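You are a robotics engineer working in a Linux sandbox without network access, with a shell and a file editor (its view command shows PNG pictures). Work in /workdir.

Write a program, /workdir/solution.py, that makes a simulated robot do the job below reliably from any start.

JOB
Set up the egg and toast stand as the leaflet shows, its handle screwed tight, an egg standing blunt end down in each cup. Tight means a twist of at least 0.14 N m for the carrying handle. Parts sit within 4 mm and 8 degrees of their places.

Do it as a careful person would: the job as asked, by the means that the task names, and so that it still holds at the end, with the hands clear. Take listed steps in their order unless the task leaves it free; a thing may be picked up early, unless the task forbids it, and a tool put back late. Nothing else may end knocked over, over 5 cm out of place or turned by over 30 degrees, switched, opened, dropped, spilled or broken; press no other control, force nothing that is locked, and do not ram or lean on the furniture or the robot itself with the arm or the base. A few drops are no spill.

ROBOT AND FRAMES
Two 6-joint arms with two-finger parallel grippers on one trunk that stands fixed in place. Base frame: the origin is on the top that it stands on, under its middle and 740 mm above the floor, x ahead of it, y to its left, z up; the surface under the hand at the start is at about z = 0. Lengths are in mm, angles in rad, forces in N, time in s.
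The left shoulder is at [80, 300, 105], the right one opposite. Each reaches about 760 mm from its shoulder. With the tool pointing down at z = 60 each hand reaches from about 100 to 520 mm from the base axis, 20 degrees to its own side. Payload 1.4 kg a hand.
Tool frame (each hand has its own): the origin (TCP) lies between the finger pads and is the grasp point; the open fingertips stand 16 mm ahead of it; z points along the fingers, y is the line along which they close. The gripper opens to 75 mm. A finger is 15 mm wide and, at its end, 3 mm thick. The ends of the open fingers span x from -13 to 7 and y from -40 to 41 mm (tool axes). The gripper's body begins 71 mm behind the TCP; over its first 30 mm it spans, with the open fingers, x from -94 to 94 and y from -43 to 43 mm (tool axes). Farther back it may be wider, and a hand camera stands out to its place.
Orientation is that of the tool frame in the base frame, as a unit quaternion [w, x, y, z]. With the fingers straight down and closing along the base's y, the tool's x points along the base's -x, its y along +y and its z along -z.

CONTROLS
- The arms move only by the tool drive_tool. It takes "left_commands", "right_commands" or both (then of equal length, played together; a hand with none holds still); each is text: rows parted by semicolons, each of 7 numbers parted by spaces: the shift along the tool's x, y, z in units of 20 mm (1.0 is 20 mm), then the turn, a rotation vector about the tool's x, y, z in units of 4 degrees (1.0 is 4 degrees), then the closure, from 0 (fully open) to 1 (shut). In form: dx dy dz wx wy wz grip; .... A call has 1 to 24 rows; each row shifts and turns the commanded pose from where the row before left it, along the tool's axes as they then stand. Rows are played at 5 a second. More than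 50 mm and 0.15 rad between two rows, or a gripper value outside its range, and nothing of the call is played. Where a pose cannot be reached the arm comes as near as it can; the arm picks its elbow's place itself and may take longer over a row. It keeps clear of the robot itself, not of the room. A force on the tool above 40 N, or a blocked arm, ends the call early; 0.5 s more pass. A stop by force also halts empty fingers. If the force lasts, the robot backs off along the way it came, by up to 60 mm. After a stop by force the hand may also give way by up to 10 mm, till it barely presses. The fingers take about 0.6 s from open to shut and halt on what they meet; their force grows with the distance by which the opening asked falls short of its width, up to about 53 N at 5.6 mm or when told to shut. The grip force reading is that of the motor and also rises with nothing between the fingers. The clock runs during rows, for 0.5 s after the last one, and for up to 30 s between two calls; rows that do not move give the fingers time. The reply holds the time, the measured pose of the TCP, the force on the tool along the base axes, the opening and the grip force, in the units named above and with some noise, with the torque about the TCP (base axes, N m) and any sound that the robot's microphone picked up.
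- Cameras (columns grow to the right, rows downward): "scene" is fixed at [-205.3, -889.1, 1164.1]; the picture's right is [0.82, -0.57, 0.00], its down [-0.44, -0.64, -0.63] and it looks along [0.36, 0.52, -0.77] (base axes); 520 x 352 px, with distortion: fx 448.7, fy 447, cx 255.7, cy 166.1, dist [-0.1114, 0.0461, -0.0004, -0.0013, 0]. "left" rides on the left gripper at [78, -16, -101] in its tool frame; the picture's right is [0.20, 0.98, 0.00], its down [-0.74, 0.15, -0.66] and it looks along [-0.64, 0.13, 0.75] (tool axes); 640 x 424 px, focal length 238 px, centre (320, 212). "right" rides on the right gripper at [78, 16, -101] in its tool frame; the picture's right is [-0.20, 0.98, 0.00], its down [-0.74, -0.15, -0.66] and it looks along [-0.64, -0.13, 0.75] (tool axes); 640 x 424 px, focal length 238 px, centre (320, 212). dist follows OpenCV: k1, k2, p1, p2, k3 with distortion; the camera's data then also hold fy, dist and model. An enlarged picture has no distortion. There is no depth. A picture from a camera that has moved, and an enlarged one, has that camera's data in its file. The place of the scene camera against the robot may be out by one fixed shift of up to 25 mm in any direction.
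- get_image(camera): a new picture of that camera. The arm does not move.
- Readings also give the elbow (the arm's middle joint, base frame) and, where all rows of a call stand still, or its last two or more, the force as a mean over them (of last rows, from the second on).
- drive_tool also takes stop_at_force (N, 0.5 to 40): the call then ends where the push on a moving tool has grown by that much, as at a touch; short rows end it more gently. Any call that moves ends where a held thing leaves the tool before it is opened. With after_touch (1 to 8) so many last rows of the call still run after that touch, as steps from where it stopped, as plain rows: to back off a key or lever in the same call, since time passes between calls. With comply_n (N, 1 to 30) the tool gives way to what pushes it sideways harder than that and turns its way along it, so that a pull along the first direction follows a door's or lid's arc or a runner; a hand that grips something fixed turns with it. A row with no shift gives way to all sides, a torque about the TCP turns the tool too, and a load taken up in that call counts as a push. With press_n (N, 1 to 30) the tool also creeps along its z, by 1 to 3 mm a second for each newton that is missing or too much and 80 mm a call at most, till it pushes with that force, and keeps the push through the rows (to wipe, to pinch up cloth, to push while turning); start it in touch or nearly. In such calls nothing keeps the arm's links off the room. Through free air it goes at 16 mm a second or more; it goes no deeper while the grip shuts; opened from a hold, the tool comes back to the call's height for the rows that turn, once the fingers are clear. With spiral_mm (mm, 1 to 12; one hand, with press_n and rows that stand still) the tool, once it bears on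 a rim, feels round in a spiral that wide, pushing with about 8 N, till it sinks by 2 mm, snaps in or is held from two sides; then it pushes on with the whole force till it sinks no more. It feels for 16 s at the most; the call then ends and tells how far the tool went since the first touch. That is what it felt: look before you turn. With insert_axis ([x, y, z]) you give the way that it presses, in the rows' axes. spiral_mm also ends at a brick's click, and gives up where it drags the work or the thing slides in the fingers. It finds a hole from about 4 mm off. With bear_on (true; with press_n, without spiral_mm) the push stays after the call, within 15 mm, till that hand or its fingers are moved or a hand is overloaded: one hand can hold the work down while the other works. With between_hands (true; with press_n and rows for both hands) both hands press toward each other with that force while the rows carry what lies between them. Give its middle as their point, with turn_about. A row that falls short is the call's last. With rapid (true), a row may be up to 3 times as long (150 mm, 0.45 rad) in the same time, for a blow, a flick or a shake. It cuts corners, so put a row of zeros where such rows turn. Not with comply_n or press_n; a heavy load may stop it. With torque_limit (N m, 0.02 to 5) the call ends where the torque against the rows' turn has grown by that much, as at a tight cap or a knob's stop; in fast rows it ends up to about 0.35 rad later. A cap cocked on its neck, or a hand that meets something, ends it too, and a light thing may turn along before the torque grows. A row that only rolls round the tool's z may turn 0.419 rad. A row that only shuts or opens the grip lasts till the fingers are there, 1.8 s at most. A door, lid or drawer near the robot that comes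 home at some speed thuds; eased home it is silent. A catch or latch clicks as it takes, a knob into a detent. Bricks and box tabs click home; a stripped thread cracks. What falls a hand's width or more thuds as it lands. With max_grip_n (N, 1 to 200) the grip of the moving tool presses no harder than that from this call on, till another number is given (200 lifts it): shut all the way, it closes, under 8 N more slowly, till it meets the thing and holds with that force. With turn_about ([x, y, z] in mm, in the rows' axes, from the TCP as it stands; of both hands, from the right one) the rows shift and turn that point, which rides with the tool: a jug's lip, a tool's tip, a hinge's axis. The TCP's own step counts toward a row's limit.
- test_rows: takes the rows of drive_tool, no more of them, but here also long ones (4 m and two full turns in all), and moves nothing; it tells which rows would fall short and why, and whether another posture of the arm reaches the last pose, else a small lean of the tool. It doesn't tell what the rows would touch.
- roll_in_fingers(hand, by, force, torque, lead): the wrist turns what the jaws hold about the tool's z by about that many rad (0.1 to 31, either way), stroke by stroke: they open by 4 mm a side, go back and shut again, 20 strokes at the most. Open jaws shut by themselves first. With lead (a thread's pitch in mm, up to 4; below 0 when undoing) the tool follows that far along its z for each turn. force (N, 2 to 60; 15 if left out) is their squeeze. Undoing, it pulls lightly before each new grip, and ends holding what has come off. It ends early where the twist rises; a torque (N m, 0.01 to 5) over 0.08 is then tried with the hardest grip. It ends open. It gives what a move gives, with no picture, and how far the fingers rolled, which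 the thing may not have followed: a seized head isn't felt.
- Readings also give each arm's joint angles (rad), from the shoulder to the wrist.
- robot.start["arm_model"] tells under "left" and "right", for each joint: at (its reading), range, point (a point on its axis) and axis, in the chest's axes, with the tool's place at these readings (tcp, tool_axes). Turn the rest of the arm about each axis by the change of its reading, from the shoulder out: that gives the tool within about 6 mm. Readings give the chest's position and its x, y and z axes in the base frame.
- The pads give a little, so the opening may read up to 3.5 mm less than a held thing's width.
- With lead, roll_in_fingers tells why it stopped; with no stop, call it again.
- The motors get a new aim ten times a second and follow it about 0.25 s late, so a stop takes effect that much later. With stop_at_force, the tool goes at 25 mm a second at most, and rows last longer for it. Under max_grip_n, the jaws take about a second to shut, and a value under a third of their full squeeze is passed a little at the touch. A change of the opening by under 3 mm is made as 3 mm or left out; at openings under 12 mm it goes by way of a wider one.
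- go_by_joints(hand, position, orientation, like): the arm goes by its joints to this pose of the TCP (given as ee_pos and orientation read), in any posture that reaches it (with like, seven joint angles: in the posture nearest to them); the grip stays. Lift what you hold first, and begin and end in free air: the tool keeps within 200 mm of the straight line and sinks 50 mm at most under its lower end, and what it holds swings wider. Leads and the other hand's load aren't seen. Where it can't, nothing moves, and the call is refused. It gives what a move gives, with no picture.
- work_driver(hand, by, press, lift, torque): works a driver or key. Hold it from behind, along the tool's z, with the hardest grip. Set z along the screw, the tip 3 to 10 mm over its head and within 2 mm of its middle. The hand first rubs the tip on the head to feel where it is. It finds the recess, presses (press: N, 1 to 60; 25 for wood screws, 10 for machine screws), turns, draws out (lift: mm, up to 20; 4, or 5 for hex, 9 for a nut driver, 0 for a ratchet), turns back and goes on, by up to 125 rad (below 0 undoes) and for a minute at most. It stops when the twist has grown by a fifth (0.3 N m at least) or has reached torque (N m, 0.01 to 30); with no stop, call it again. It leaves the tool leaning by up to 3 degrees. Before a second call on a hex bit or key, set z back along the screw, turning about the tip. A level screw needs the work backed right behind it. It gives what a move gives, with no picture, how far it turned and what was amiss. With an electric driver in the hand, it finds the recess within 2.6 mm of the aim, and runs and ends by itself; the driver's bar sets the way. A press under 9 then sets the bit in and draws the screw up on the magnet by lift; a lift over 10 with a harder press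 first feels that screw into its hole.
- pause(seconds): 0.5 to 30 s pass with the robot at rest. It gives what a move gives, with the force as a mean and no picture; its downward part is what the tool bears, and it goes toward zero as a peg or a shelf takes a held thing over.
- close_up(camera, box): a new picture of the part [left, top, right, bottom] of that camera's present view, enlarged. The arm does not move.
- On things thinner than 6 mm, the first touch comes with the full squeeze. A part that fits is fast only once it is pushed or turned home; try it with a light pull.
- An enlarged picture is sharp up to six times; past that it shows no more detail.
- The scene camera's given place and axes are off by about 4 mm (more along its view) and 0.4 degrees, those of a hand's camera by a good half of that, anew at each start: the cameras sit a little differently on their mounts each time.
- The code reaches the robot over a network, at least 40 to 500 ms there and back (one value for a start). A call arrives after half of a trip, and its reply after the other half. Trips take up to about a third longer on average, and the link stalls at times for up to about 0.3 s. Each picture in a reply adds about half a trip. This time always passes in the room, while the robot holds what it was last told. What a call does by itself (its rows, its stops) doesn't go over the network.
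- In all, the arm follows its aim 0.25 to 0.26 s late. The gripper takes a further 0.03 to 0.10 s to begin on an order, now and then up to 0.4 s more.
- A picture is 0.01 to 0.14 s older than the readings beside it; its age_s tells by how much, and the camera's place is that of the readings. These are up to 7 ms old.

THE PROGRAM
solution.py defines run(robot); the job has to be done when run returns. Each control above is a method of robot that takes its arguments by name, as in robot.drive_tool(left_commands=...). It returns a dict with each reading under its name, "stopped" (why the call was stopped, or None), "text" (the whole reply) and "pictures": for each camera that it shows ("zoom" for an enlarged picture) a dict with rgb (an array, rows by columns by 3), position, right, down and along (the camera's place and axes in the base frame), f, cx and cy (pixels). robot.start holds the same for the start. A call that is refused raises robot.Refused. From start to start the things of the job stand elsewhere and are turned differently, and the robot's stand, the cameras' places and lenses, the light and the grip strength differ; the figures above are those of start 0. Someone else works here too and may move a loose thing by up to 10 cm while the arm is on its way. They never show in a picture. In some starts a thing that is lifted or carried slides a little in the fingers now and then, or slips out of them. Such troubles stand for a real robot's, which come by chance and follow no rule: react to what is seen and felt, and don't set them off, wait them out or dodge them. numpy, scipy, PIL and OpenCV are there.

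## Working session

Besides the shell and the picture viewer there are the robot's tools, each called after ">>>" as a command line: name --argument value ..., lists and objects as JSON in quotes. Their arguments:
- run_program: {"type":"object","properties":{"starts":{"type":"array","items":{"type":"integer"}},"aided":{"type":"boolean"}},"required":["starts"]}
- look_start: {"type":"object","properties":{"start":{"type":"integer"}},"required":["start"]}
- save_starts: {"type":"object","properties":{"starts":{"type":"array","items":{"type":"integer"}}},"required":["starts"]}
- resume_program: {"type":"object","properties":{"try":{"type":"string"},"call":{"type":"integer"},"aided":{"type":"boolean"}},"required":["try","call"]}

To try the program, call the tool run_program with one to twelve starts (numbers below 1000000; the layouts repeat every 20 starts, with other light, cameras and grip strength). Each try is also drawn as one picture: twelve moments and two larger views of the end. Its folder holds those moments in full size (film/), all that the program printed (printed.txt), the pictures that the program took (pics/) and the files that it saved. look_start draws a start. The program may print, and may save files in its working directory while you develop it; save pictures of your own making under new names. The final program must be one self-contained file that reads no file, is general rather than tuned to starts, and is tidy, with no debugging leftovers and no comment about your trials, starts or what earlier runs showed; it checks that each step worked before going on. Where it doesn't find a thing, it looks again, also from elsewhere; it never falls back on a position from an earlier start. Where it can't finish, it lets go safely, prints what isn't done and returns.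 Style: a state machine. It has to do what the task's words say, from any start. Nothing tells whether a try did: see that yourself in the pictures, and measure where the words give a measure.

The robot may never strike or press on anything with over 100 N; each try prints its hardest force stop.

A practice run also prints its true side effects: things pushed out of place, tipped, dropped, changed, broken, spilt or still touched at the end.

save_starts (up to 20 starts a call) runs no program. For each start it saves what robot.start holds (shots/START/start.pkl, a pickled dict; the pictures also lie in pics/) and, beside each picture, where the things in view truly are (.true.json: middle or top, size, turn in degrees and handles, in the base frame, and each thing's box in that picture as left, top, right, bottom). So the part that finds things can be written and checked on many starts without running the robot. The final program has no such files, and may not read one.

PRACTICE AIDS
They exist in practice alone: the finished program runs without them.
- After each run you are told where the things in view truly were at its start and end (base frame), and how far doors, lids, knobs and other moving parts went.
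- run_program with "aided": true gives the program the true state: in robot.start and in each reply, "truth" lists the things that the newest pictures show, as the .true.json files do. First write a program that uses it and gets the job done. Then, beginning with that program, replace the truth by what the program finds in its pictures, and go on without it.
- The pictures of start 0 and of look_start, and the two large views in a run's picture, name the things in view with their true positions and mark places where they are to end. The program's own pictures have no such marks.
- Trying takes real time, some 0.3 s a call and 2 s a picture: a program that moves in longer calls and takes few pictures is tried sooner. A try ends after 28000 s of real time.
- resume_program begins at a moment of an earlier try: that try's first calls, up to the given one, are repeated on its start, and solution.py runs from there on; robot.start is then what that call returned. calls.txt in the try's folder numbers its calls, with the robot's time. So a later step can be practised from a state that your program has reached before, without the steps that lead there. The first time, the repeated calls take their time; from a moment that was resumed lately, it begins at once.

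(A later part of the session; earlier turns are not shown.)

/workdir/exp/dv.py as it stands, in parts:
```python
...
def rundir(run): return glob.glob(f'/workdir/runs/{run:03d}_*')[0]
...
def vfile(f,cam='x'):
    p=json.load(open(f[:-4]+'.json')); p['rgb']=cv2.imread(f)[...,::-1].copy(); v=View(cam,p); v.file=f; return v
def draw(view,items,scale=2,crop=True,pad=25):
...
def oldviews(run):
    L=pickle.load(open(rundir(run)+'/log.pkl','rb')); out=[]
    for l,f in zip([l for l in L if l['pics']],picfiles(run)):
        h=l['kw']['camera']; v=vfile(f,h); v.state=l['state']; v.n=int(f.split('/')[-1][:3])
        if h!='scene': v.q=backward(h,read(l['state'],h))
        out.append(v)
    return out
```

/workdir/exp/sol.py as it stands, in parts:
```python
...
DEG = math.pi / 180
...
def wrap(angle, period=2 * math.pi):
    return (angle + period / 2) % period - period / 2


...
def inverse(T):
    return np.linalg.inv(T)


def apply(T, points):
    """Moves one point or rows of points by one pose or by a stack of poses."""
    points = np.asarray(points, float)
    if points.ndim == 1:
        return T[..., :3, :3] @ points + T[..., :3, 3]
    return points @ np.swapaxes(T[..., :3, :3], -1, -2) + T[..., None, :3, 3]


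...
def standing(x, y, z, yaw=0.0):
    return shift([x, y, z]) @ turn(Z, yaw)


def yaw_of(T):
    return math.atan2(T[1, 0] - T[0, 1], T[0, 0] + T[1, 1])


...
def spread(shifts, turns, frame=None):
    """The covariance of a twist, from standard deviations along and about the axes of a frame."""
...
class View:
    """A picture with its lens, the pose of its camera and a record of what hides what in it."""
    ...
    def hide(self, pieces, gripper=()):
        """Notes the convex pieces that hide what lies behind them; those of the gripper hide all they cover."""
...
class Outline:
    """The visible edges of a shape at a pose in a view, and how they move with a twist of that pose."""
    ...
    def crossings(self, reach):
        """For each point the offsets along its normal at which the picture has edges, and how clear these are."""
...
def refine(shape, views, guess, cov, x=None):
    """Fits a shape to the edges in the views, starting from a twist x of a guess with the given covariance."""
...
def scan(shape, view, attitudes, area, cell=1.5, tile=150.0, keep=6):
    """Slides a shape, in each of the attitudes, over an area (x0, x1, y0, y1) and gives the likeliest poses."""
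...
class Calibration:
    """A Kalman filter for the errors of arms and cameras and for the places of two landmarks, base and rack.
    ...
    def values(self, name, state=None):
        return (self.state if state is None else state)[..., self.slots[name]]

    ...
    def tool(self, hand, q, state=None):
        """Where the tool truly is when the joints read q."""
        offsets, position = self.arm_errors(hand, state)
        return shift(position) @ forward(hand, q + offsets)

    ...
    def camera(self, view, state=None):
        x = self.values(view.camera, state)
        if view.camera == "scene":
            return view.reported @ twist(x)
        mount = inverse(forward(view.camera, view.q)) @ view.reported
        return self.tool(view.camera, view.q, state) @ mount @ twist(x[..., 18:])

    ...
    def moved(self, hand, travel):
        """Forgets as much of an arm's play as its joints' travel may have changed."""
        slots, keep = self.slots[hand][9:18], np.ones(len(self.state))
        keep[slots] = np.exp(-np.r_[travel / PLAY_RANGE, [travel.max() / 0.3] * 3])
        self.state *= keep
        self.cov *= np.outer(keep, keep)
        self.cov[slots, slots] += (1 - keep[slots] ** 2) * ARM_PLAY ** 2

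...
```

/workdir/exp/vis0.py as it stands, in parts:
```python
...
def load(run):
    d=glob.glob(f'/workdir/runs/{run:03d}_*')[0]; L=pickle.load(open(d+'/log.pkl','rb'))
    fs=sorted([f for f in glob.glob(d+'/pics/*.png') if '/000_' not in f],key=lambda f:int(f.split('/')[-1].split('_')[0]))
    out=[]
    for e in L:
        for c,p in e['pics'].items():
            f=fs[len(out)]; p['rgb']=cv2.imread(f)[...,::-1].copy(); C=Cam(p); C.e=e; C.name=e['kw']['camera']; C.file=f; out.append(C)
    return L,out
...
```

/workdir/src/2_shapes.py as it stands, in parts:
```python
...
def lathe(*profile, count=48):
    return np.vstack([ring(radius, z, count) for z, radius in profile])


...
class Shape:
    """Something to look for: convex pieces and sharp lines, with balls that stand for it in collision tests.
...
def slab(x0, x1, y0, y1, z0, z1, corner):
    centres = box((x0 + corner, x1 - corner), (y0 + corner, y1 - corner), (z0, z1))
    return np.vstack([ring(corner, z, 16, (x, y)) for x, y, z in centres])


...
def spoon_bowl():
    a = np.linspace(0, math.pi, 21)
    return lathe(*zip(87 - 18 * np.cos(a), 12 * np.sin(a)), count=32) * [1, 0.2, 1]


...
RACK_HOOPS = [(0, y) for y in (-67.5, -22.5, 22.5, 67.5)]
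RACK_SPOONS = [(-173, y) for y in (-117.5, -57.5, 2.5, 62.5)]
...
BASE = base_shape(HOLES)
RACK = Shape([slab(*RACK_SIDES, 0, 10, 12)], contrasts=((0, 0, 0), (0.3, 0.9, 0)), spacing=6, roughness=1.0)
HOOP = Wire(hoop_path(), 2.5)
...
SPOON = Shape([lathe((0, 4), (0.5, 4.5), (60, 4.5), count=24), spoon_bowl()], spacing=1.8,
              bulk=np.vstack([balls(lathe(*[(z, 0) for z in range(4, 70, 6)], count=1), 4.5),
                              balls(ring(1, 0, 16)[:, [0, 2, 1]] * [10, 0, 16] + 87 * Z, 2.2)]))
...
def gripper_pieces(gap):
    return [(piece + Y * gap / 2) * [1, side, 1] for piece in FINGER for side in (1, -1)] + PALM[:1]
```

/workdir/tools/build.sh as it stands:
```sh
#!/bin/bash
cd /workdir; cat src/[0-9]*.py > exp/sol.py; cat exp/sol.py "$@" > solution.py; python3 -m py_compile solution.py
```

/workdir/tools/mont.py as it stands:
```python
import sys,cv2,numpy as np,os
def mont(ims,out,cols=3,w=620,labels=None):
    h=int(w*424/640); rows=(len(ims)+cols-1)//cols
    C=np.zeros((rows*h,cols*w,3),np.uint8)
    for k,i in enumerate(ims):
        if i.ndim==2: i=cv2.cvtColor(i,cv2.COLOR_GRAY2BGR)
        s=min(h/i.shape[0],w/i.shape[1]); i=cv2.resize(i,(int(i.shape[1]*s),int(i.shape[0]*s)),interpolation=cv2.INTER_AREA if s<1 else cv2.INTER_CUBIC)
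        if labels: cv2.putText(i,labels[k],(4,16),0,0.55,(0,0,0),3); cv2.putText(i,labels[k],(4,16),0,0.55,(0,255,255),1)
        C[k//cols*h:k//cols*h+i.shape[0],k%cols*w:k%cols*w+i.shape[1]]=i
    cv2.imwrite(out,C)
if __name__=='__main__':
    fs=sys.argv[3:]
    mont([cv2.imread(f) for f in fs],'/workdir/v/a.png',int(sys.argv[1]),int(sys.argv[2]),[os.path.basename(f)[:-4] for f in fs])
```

View /workdir/v/a.png

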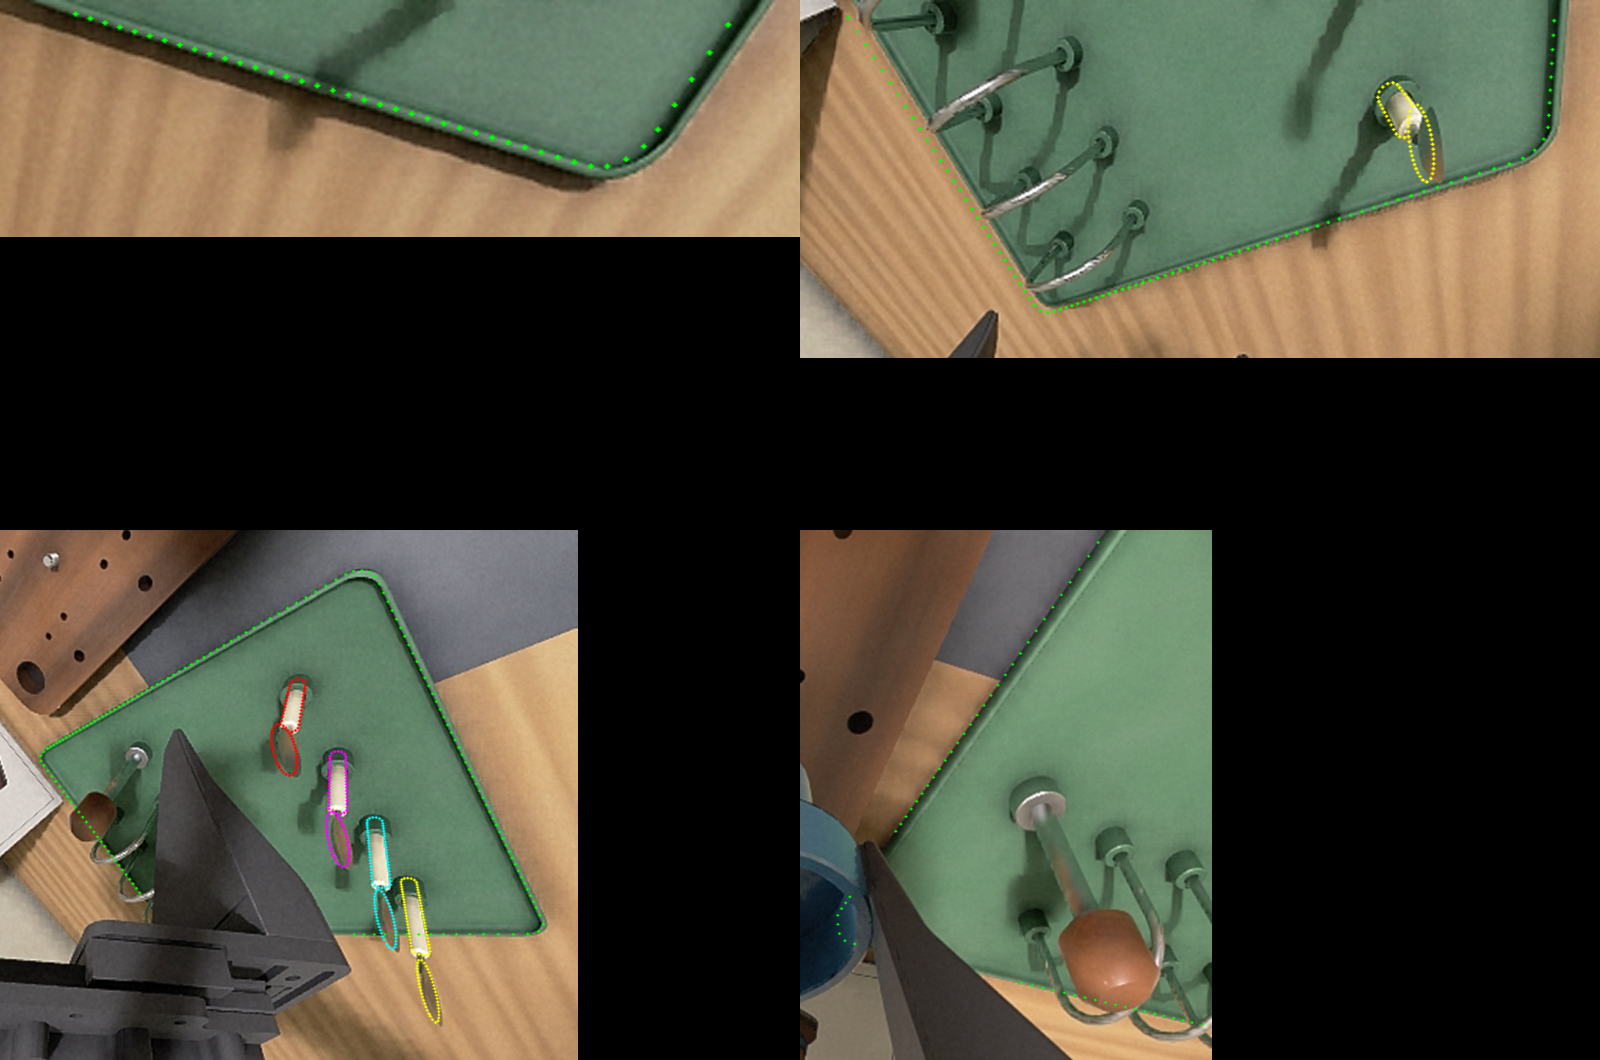

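```bash
cd /workdir && python3 - <<'E'
import glob,json,pickle
seen=set()
for f in glob.glob('runs/*/log.pkl'):
    for l in pickle.load(open(f,'rb')):
        for t in (l.get('truth') or []):
            if t['name'] not in('cruet base','toast hoop','egg cup','boiled egg','egg spoon') and str(t) not in seen: seen.add(str(t)); print(f[5:8],t)
E
cat > /tmp/t4.py <<'E'
import sys; sys.path.insert(0,'/workdir/exp')
from dv import *
use=[]
for f,c,P,s in pickle.load(open('/tmp/rackviews.pkl','rb')):
    v=vfile(f,c); v.pose=P; v.screen=s; v.n=int(f.split('/')[-1][:3]); use.append(v)
R=standing(436.75,132.5,0,-2.85*DEG)
p=np.array([-232,74,-165,113,10,12.])
R0=[v for v in use if v.camera=='right']
for it in range(8):
    A=[];b=[];w=[]
    mk=lambda p:Shape([slab(*p[:4],0,p[4],p[5])],contrasts=RACK.contrasts,spacing=6)
    S=mk(p); res={k:[] for k in range(4)}
    for v in R0:
        o=Outline(S,R,v); off,cl=o.crossings(5); i=np.arange(len(off)); k=(cl/(1+(off/3)**2)).argmax(1); off=off[i,k]; cl=cl[i,k]
        for j,(P,sl) in enumerate(zip(o.points,o.slope)):
            d=abs(P[[0,0,1,1]]-p[:4]); m=d.argmin()
            if np.sort(d)[1]<15: continue
            a=np.zeros(5); a[m]=sl[m//2]; a[4]=sl[2]*(P[2]>5); A.append(a); b.append(off[j]); w.append(cl[j]/(1+(off[j]/1.5)**2)**2); res[m].append((P[2]>5,off[j]/sl[m//2]))
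    A,b,w=map(np.array,(A,b,w)); p[:5]+=np.linalg.solve(A.T@(w[:,None]*A)+np.eye(5),A.T@(w*b))
print(p)
for m in res:
    r=np.array(res[m]); print(m,[(int((r[:,0]==t).sum()),np.percentile(r[r[:,0]==t,1],[25,50,75]).round(1) if (r[:,0]==t).any() else 0) for t in (0,1)])
G=Shape([lathe((15,4.5),(60,4.5))])
for x,y in RACK_SPOONS:
    F=refine(G,R0,R@standing(x,y,4),spread([2,2,.01],.002)); print((inverse(R)@F.pose)[:3,3],F.support)
    F=refine(Shape([spoon_bowl()]),R0,R@standing(x,y,4,math.pi/2),spread([2,2,2],.002)); print('   bowl',(inverse(R)@F.pose)[:3,3],F.support)
for x,y in RACK_HOOPS:
    F=refine(HOOP,R0,R@standing(x,y,4),spread([2,2,1],.002)); print((inverse(R)@F.pose)[:3,3],F.support)
v=vfile(rundir(8)+'/pics/122_right.png')
mont([draw(v,[(mk(p),R)]+[(SPOON,R@standing(x,y,4,math.pi/2)) for x,y in RACK_SPOONS]) for v in R0 if v.n in (95,83,123)]+[v.rgb[:250,150:500,::-1].copy()],'/workdir/v/a.png',2,800)
E
rm -f v/a.png; python3 /tmp/t4.py
```

```text
[-232.21   77.12 -165.33  114.67    8.74   12.  ]
0 [(27, array([-0.5, -0.3,  0.1])), (229, array([0.3, 0.8, 1.1]))]
1 [(0, 0), (582, array([-0.9, -0.4,  0.6]))]
2 [(1231, array([-0.2,  0.2,  0.5])), (0, 0)]
3 [(0, 0), (284, array([-2.4, -0.5,  0.7]))]
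[-173.09 -117.78    4.  ] 0.8268839103869654
   bowl [-174.82 -118.19    5.85] 0.7461139896373057
[-173.18  -57.64    4.  ] 0.7343283582089553
   bowl [-174.16  -58.65    3.85] 0.6954022988505747
[-173.19    2.02    4.  ] 0.6913946587537092
   bowl [-174.02    1.32    3.14] 0.7469135802469136
[-173.12   63.25    4.  ] 0.7387096774193549
   bowl [-173.6    61.95    3.82] 0.7674418604651163
[ -1.05 -69.47   3.86] 0.5683728036669213
[ -1.12 -24.89   4.33] 0.5968468468468469
[-0.35 21.16  3.62] 0.6682492581602374
[-0.4  65.7   4.01] 0.6502890173410405
```

View /workdir/v/a.png

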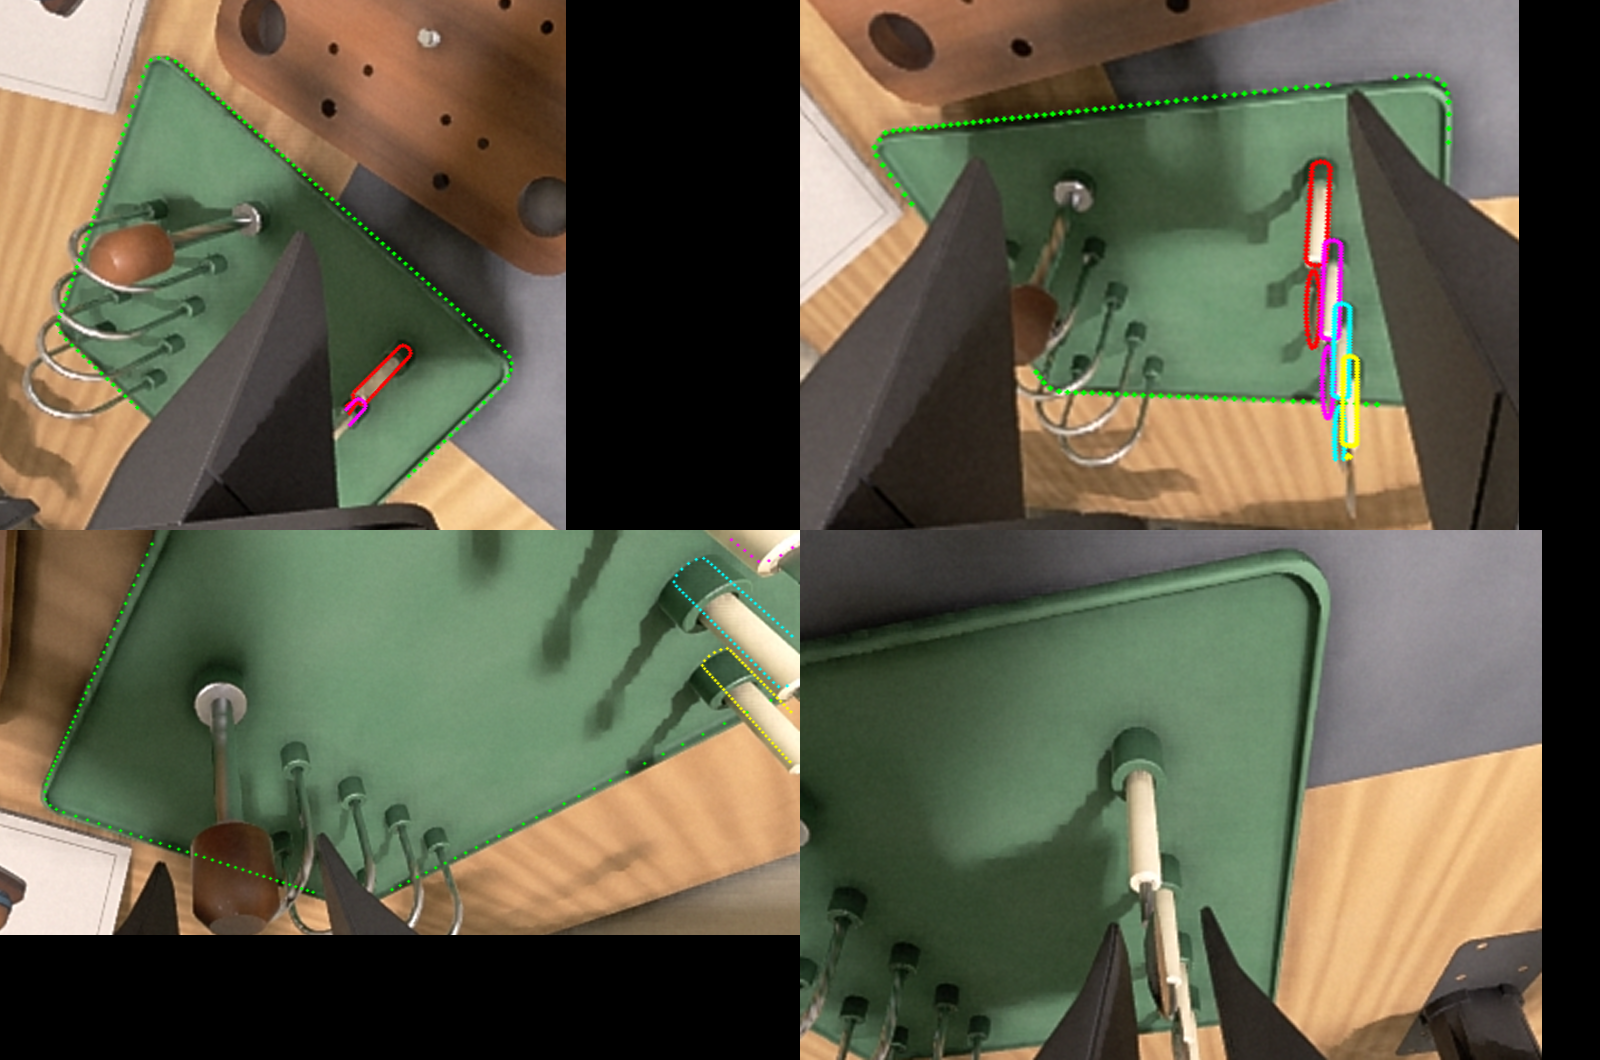

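```bash
cd /workdir && sed -i 's/^RACK_SIDES = .*/RACK_SIDES = (-232.0, 77.0, -165.0, 115.0)/; s/slab(\*RACK_SIDES, 0, 10, 12)/slab(*RACK_SIDES, 0, 9, 12)/' src/2_shapes.py && tools/build.sh && cat >> exp/dv.py <<'E'
def shot(s):
    st=pickle.load(open(f'/workdir/shots/{s}/start.pkl','rb')); th={}
    for c in ('scene','left','right'):
        d=json.load(open(f'/workdir/shots/{s}/pics/000_{c}.true.json'))
        d=d if isinstance(d,list) else d.get('things',d)
        for t in d: th[(t['name'],tuple(t['centre'][:2]))]=t
    return st,list(th.values())
E
cat > /tmp/t5.py <<'E'
import sys; sys.path.insert(0,'/workdir/exp')
from dv import *
ims=[]
for s in range(20):
    st,th=shot(s); v=View('scene',st['pictures']['scene'])
    H=[t for t in th if t['name']=='toast hoop']; B=[t for t in th if t['name']=='cruet base'][0]
    t=time.time(); r=scan(RACK,v,[standing(0,0,0,a) for a in np.arange(-30,31,2)*DEG],(100,550,-150,350),cell=3,tile=500)
    b=scan(BASE,v,[standing(0,0,24,a) for a in np.arange(0,360,3)*DEG],(100,550,-450,50),cell=2,tile=500)
    e=r[0][1][:2,3]-np.mean([h['centre'][:2] for h in H],0); eb=b[0][1][:2,3]-B['centre'][:2]
    print(s,'rack %.2f %.2f'%(r[0][0],r[1][0]),e.round(),round(yaw_of(r[0][1])/DEG-H[0]['yaw']-90),'base %.2f %.2f'%(b[0][0],b[1][0]),eb.round(),round(wrap(yaw_of(b[0][1])-B['yaw']*DEG)/DEG),'%.1fs'%(time.time()-t))
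    ims.append(v.rgb[...,::-1])
mont(ims,'/workdir/v/a.png',4,500,[str(s) for s in range(20)])
E
rm -f v/a.png; python3 /tmp/t5.py
```

```text
0 rack 0.82 0.61 [-4.  7.] 0 base 0.42 0.42 [-5.  9.] 179 0.8s
1 rack 0.97 0.67 [11. -8.] 0 base 0.85 0.79 [  8. -11.] 1 0.7s
2 rack 0.65 0.56 [24. 21.] 0 base 0.62 0.57 [20. 15.] -1 0.6s
3 rack 0.97 0.68 [ -2. -14.] 0 base 0.83 0.79 [ -1. -18.] -1 0.7s
4 rack 0.67 0.67 [3. 4.] 1 base 0.88 0.82 [0. 9.] 1 0.7s
5 rack 0.81 0.72 [11.  3.] -2 base 0.90 0.83 [ 9. 13.] 0 0.6s
6 rack 0.77 0.61 [-10.  16.] 0 base 0.38 0.38 [-9. 14.] -1 0.7s
7 rack 0.68 0.52 [19.  1.] 1 base 0.57 0.54 [18. 16.] 0 0.6s
8 rack 0.82 0.70 [-4. 14.] 0 base 0.46 0.41 [0. 8.] 0 0.6s
9 rack 0.74 0.60 [15. 41.] 1 base 0.71 0.65 [ 9. 33.] -1 0.6s
10 rack 0.82 0.69 [ 0. 12.] -1 base 0.47 0.46 [-1.  8.] 178 0.6s
11 rack 0.94 0.77 [ 9. -0.] 0 base 0.90 0.83 [ 9. -1.] 0 0.7s
12 rack 0.95 0.69 [-1. 11.] 0 base 0.91 0.84 [3. 8.] 0 0.7s
13 rack 0.93 0.65 [-9.  9.] 0 base 0.88 0.81 [-8.  9.] 2 0.6s
14 rack 0.96 0.73 [-7.  2.] 0 base 0.80 0.74 [-5.  3.] 0 0.6s
15 rack 0.72 0.58 [16.  6.] 0 base 0.54 0.53 [20.  4.] -1 0.7s
16 rack 0.76 0.59 [15. 14.] -1 base 0.48 0.43 [13. 15.] 0 0.7s
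17 rack 0.65 0.61 [-6. -5.] 2 base 0.89 0.83 [ -1. -18.] -2 0.7s
18 rack 0.70 0.55 [-15.  19.] 0 base 0.60 0.53 [-13.  20.] 0 0.6s
19 rack 0.81 0.63 [16. 38.] 0 base 0.48 0.42 [17. 29.] 2 0.6s
```

View /workdir/v/a.png

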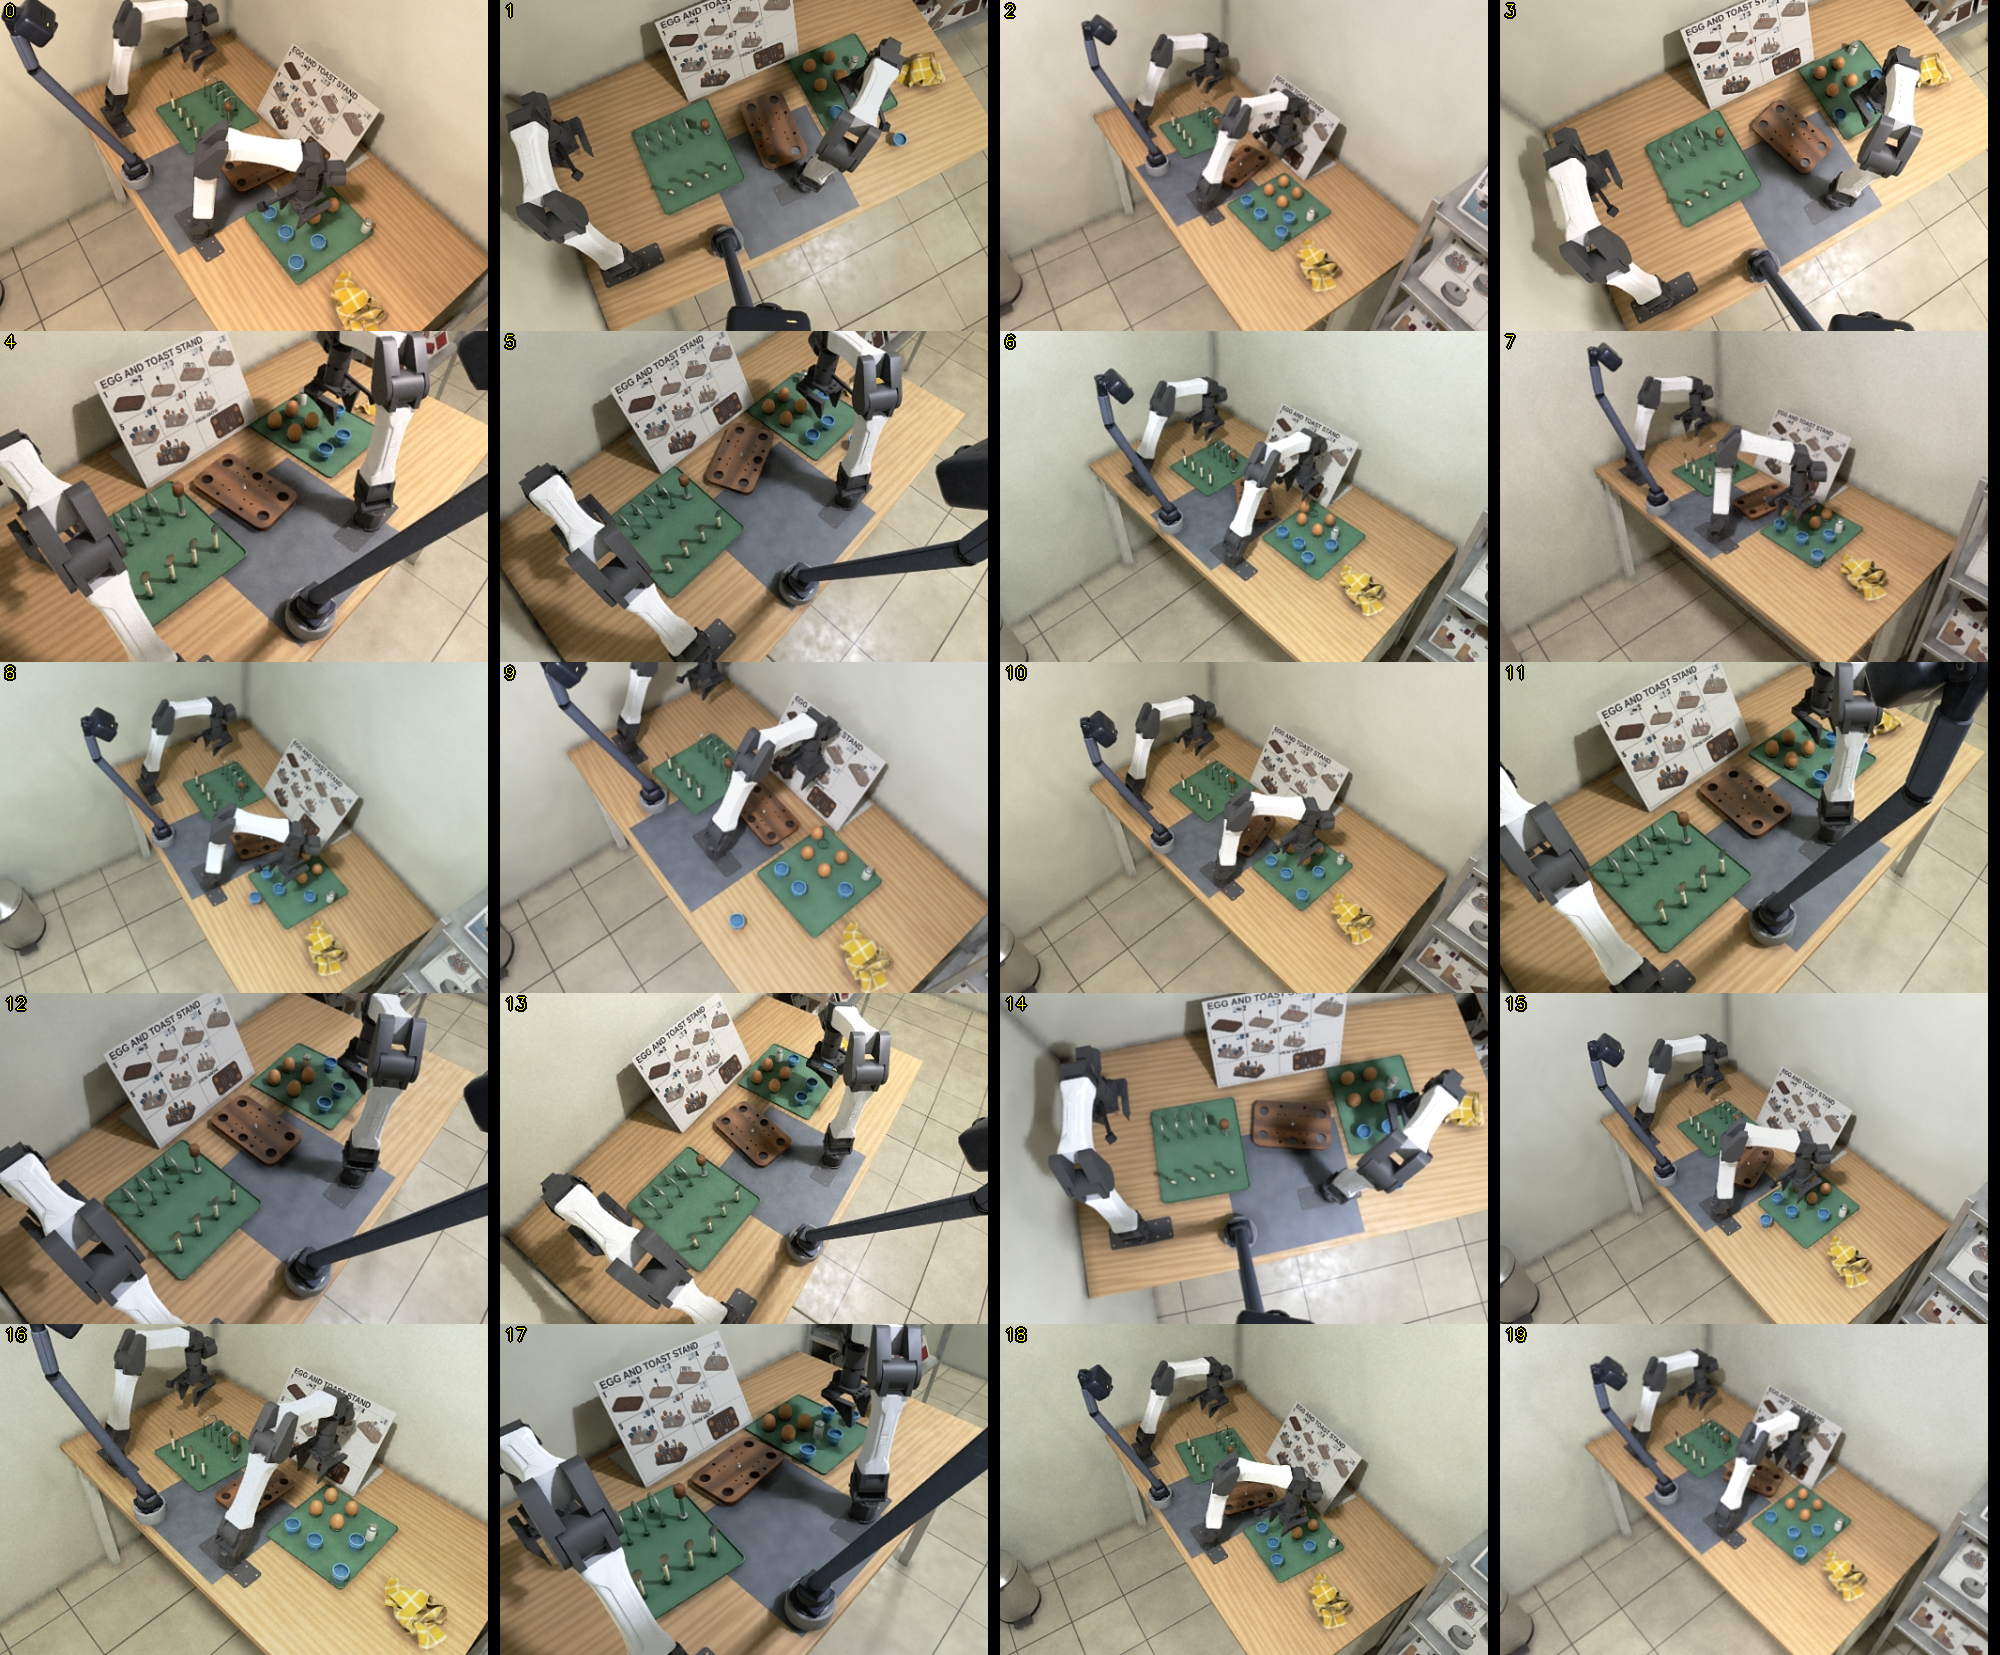

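```bash
cd /workdir && grep -l "green tray" shots/*/pics/*.true.json runs/*/pics/*.json 2>/dev/null | head -3; python3 - <<'E'
import sys; sys.path.insert(0,'exp')
from dv import *
for s in range(20):
    for t in shot(s)[1]:
        if t['name'] not in('cruet base','toast hoop','egg cup','boiled egg','egg spoon'): print(s,t)
C=Calibration(); C.state,C.cov=pickle.load(open('/workdir/exp/cal4n.pkl','rb'))
R0=[v for v in oldviews(3) if v.camera=='right' and 'zoom' not in v.file]+[v for v in oldviews(8) if v.n in (11,39,67)]
R=standing(365,-485,0); p=np.array([-143,143,-143,143,9,12.])
for v in R0:
    h=v.camera; C.moved(h,np.ones(6)*9); v.pose=C.camera(v); T=C.tool(h,v.q)
    v.hide([],[apply(T,p) for p in gripper_pieces(v.state[h+'_finger_gap'])])
mk=lambda p:Shape([slab(*p[:4],0,p[4],p[5])],contrasts=RACK.contrasts,spacing=6)
for it in range(12):
    A=[];b=[];w=[]; S=mk(p); res={k:[] for k in range(4)}; k0=8 if it<5 else 2
    for v in R0:
        o=Outline(S,R,v)
        if len(o.uv)<5: continue
        off,cl=o.crossings(2*k0); i=np.arange(len(off)); k=(cl/(1+(off/k0)**2)).argmax(1); off=off[i,k]; cl=cl[i,k]
        for j,(P,sl) in enumerate(zip(o.points,o.slope)):
            d=abs(P[[0,0,1,1]]-p[:4]); m=d.argmin()
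            if np.sort(d)[1]<15: continue
            a=np.zeros(4); a[m]=sl[m//2]; A.append(a); b.append(off[j]); w.append(cl[j]/(1+(off[j]/k0)**2)**2); res[m].append(off[j]/sl[m//2])
    A,b,w=map(np.array,(A,b,w)); p[:4]+=np.linalg.solve(A.T@(w[:,None]*A)+np.eye(4),A.T@(w*b))
print(p,[(len(r),np.percentile(r,[25,50,75]).round(1)) for r in res.values()])
E
grep -o "green tray[^;]*" -h runs/*/printed.txt | head -2
```

```text
[-155.41  153.94 -138.31  138.45    9.     12.  ] [(162, array([-0.1, -0.1,  0.8])), (172, array([-10.5,  -1.9,  -0.1])), (166, array([-1.4,  3.1,  4.2])), (506, array([-0.9, -0.2,  0.2]))]
```

```bash
cd /workdir && ls src exp && sed -n '/^# The base.s frame/,$p' src/2_shapes.py
```

```text
exp:
cal3.pkl
cal4.py
cal4n.pkl
core0.py
dv.py
e1.py
e2.py
e3.py
e4.py
e5.py
lib0.py
sol.py
vis0.py

src:
1_geometry.py
2_shapes.py
3_vision.py
4_calibration.py
# The base's frame lies in the middle of its top, the rack's under the middle of its row of hoops.
BASE_TOP, HOLE_DEPTH, STUD_HEIGHT, TRAY_FLOOR = 24.0, 18.0, 10.0, 4.0
BASE_HALF = np.array([123.0, 76.0])
QUARTERS = [(1, 1), (1, -1), (-1, 1), (-1, -1)]
CUP_HOLES = [(93 * a, 40 * b) for a, b in QUARTERS]
SPOON_HOLES = [(38 * a, 59 * b) for a, b in QUARTERS]
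HOOP_PLACES = [(25, 0), (-25, 0), (48, 0), (-48, 0)]
SALT_HOLE = (0, -54)
RACK_HOOPS = [(0, y) for y in (-67.5, -22.5, 22.5, 67.5)]
RACK_SPOONS = [(-173, y) for y in (-117.5, -57.5, 2.5, 62.5)]
RACK_SIDES = (-232.0, 77.0, -165.0, 115.0)

HOLES = ([(x, y, 0, 15.5) for x, y in CUP_HOLES] + [(x, y, 0, 5) for x, y in SPOON_HOLES]
         + [(x, y, 0, 3) for x, _ in HOOP_PLACES for y in (30, -30)] + [(*SALT_HOLE, 0, 14.5)])


def base_shape(holes):
    return Shape([slab(-123, 123, -76, 76, -HOLE_DEPTH, 0, 25)], circles(*holes) if holes else None,
                 contrasts=((0.9, 0.4, 0), (0, 0, 0)), spacing=10)


BASE = base_shape(HOLES)
RACK = Shape([slab(*RACK_SIDES, 0, 9, 12)], contrasts=((0, 0, 0), (0.3, 0.9, 0)), spacing=6, roughness=1.0)
HOOP = Wire(hoop_path(), 2.5)
HANDLE = Shape([lathe((0, 11), (12, 11)), lathe((12, 5), (80, 5)), lathe((80, 9), (85, 14), (107, 14), (115, 8.5))],
               bulk=np.vstack([balls(lathe((2, 9), (10, 9), (87, 12), (96, 12), (106, 12), (113, 7), count=14), 2),
                               balls(lathe(*[(z, 0) for z in range(16, 84, 6)], count=1), 5.5)]))
SALT = Shape([lathe((0, 13.5), (0.5, 14), (52, 14), (58, 7.5))],
             bulk=balls(lathe((2, 12), (18, 12), (34, 12), (50, 12), (56, 6), count=12), 2))
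CUP = Shape([lathe((0, 14.5), (0.5, 15), (19, 15)), lathe((19, 15), (28, 22.5), (42, 22.5))],
            bulk=np.vstack([balls(lathe((2, 13), count=12), 2), balls(lathe((30, 20.5), (40, 20.5), count=20), 2)]))
EGG = Shape([lathe(*egg_profile())], bulk=balls([[0, 0, 21.5], [0, 0, 29], [0, 0, 38]], [21.3, 20.5, 16.7]))
SPOON = Shape([lathe((0, 4), (0.5, 4.5), (60, 4.5), count=24), spoon_bowl()], spacing=1.8,
              bulk=np.vstack([balls(lathe(*[(z, 0) for z in range(4, 70, 6)], count=1), 4.5),
                              balls(ring(1, 0, 16)[:, [0, 2, 1]] * [10, 0, 16] + 87 * Z, 2.2)]))

# The gripper in the tool's frame; a finger's y counts outward from its pad.
FINGER = [np.array([[x, y, z] for z, back, thick in part for x in (8, back) for y in (0, thick)], float)
          for part in ([(16, -4, 3.5), (0, -18, 7), (-20, -37, 11.5)],
                       [(-20, -37, 11.5), (-40, -63, 18)],
                       [(-40, -63, 18), (-54, -96, 24), (-80, -96, 24)])]
PALM = [box((-96, 8), (-44, 44), (-64, -112)), lathe((-90, 31), (-200, 31), count=8) - 44 * X]
CAMERA_BODY = [apply(shift([87, 0, -113]) @ turn(Y, -0.7), box((-13, 13), (-14, 14), (-13, 13))),
               box((-15, 80), (-18, 18), (-112, -131))]
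FULL_GAP = 75.0


def gripper_pieces(gap):
    return [(piece + Y * gap / 2) * [1, side, 1] for piece in FINGER for side in (1, -1)] + PALM[:1]
```

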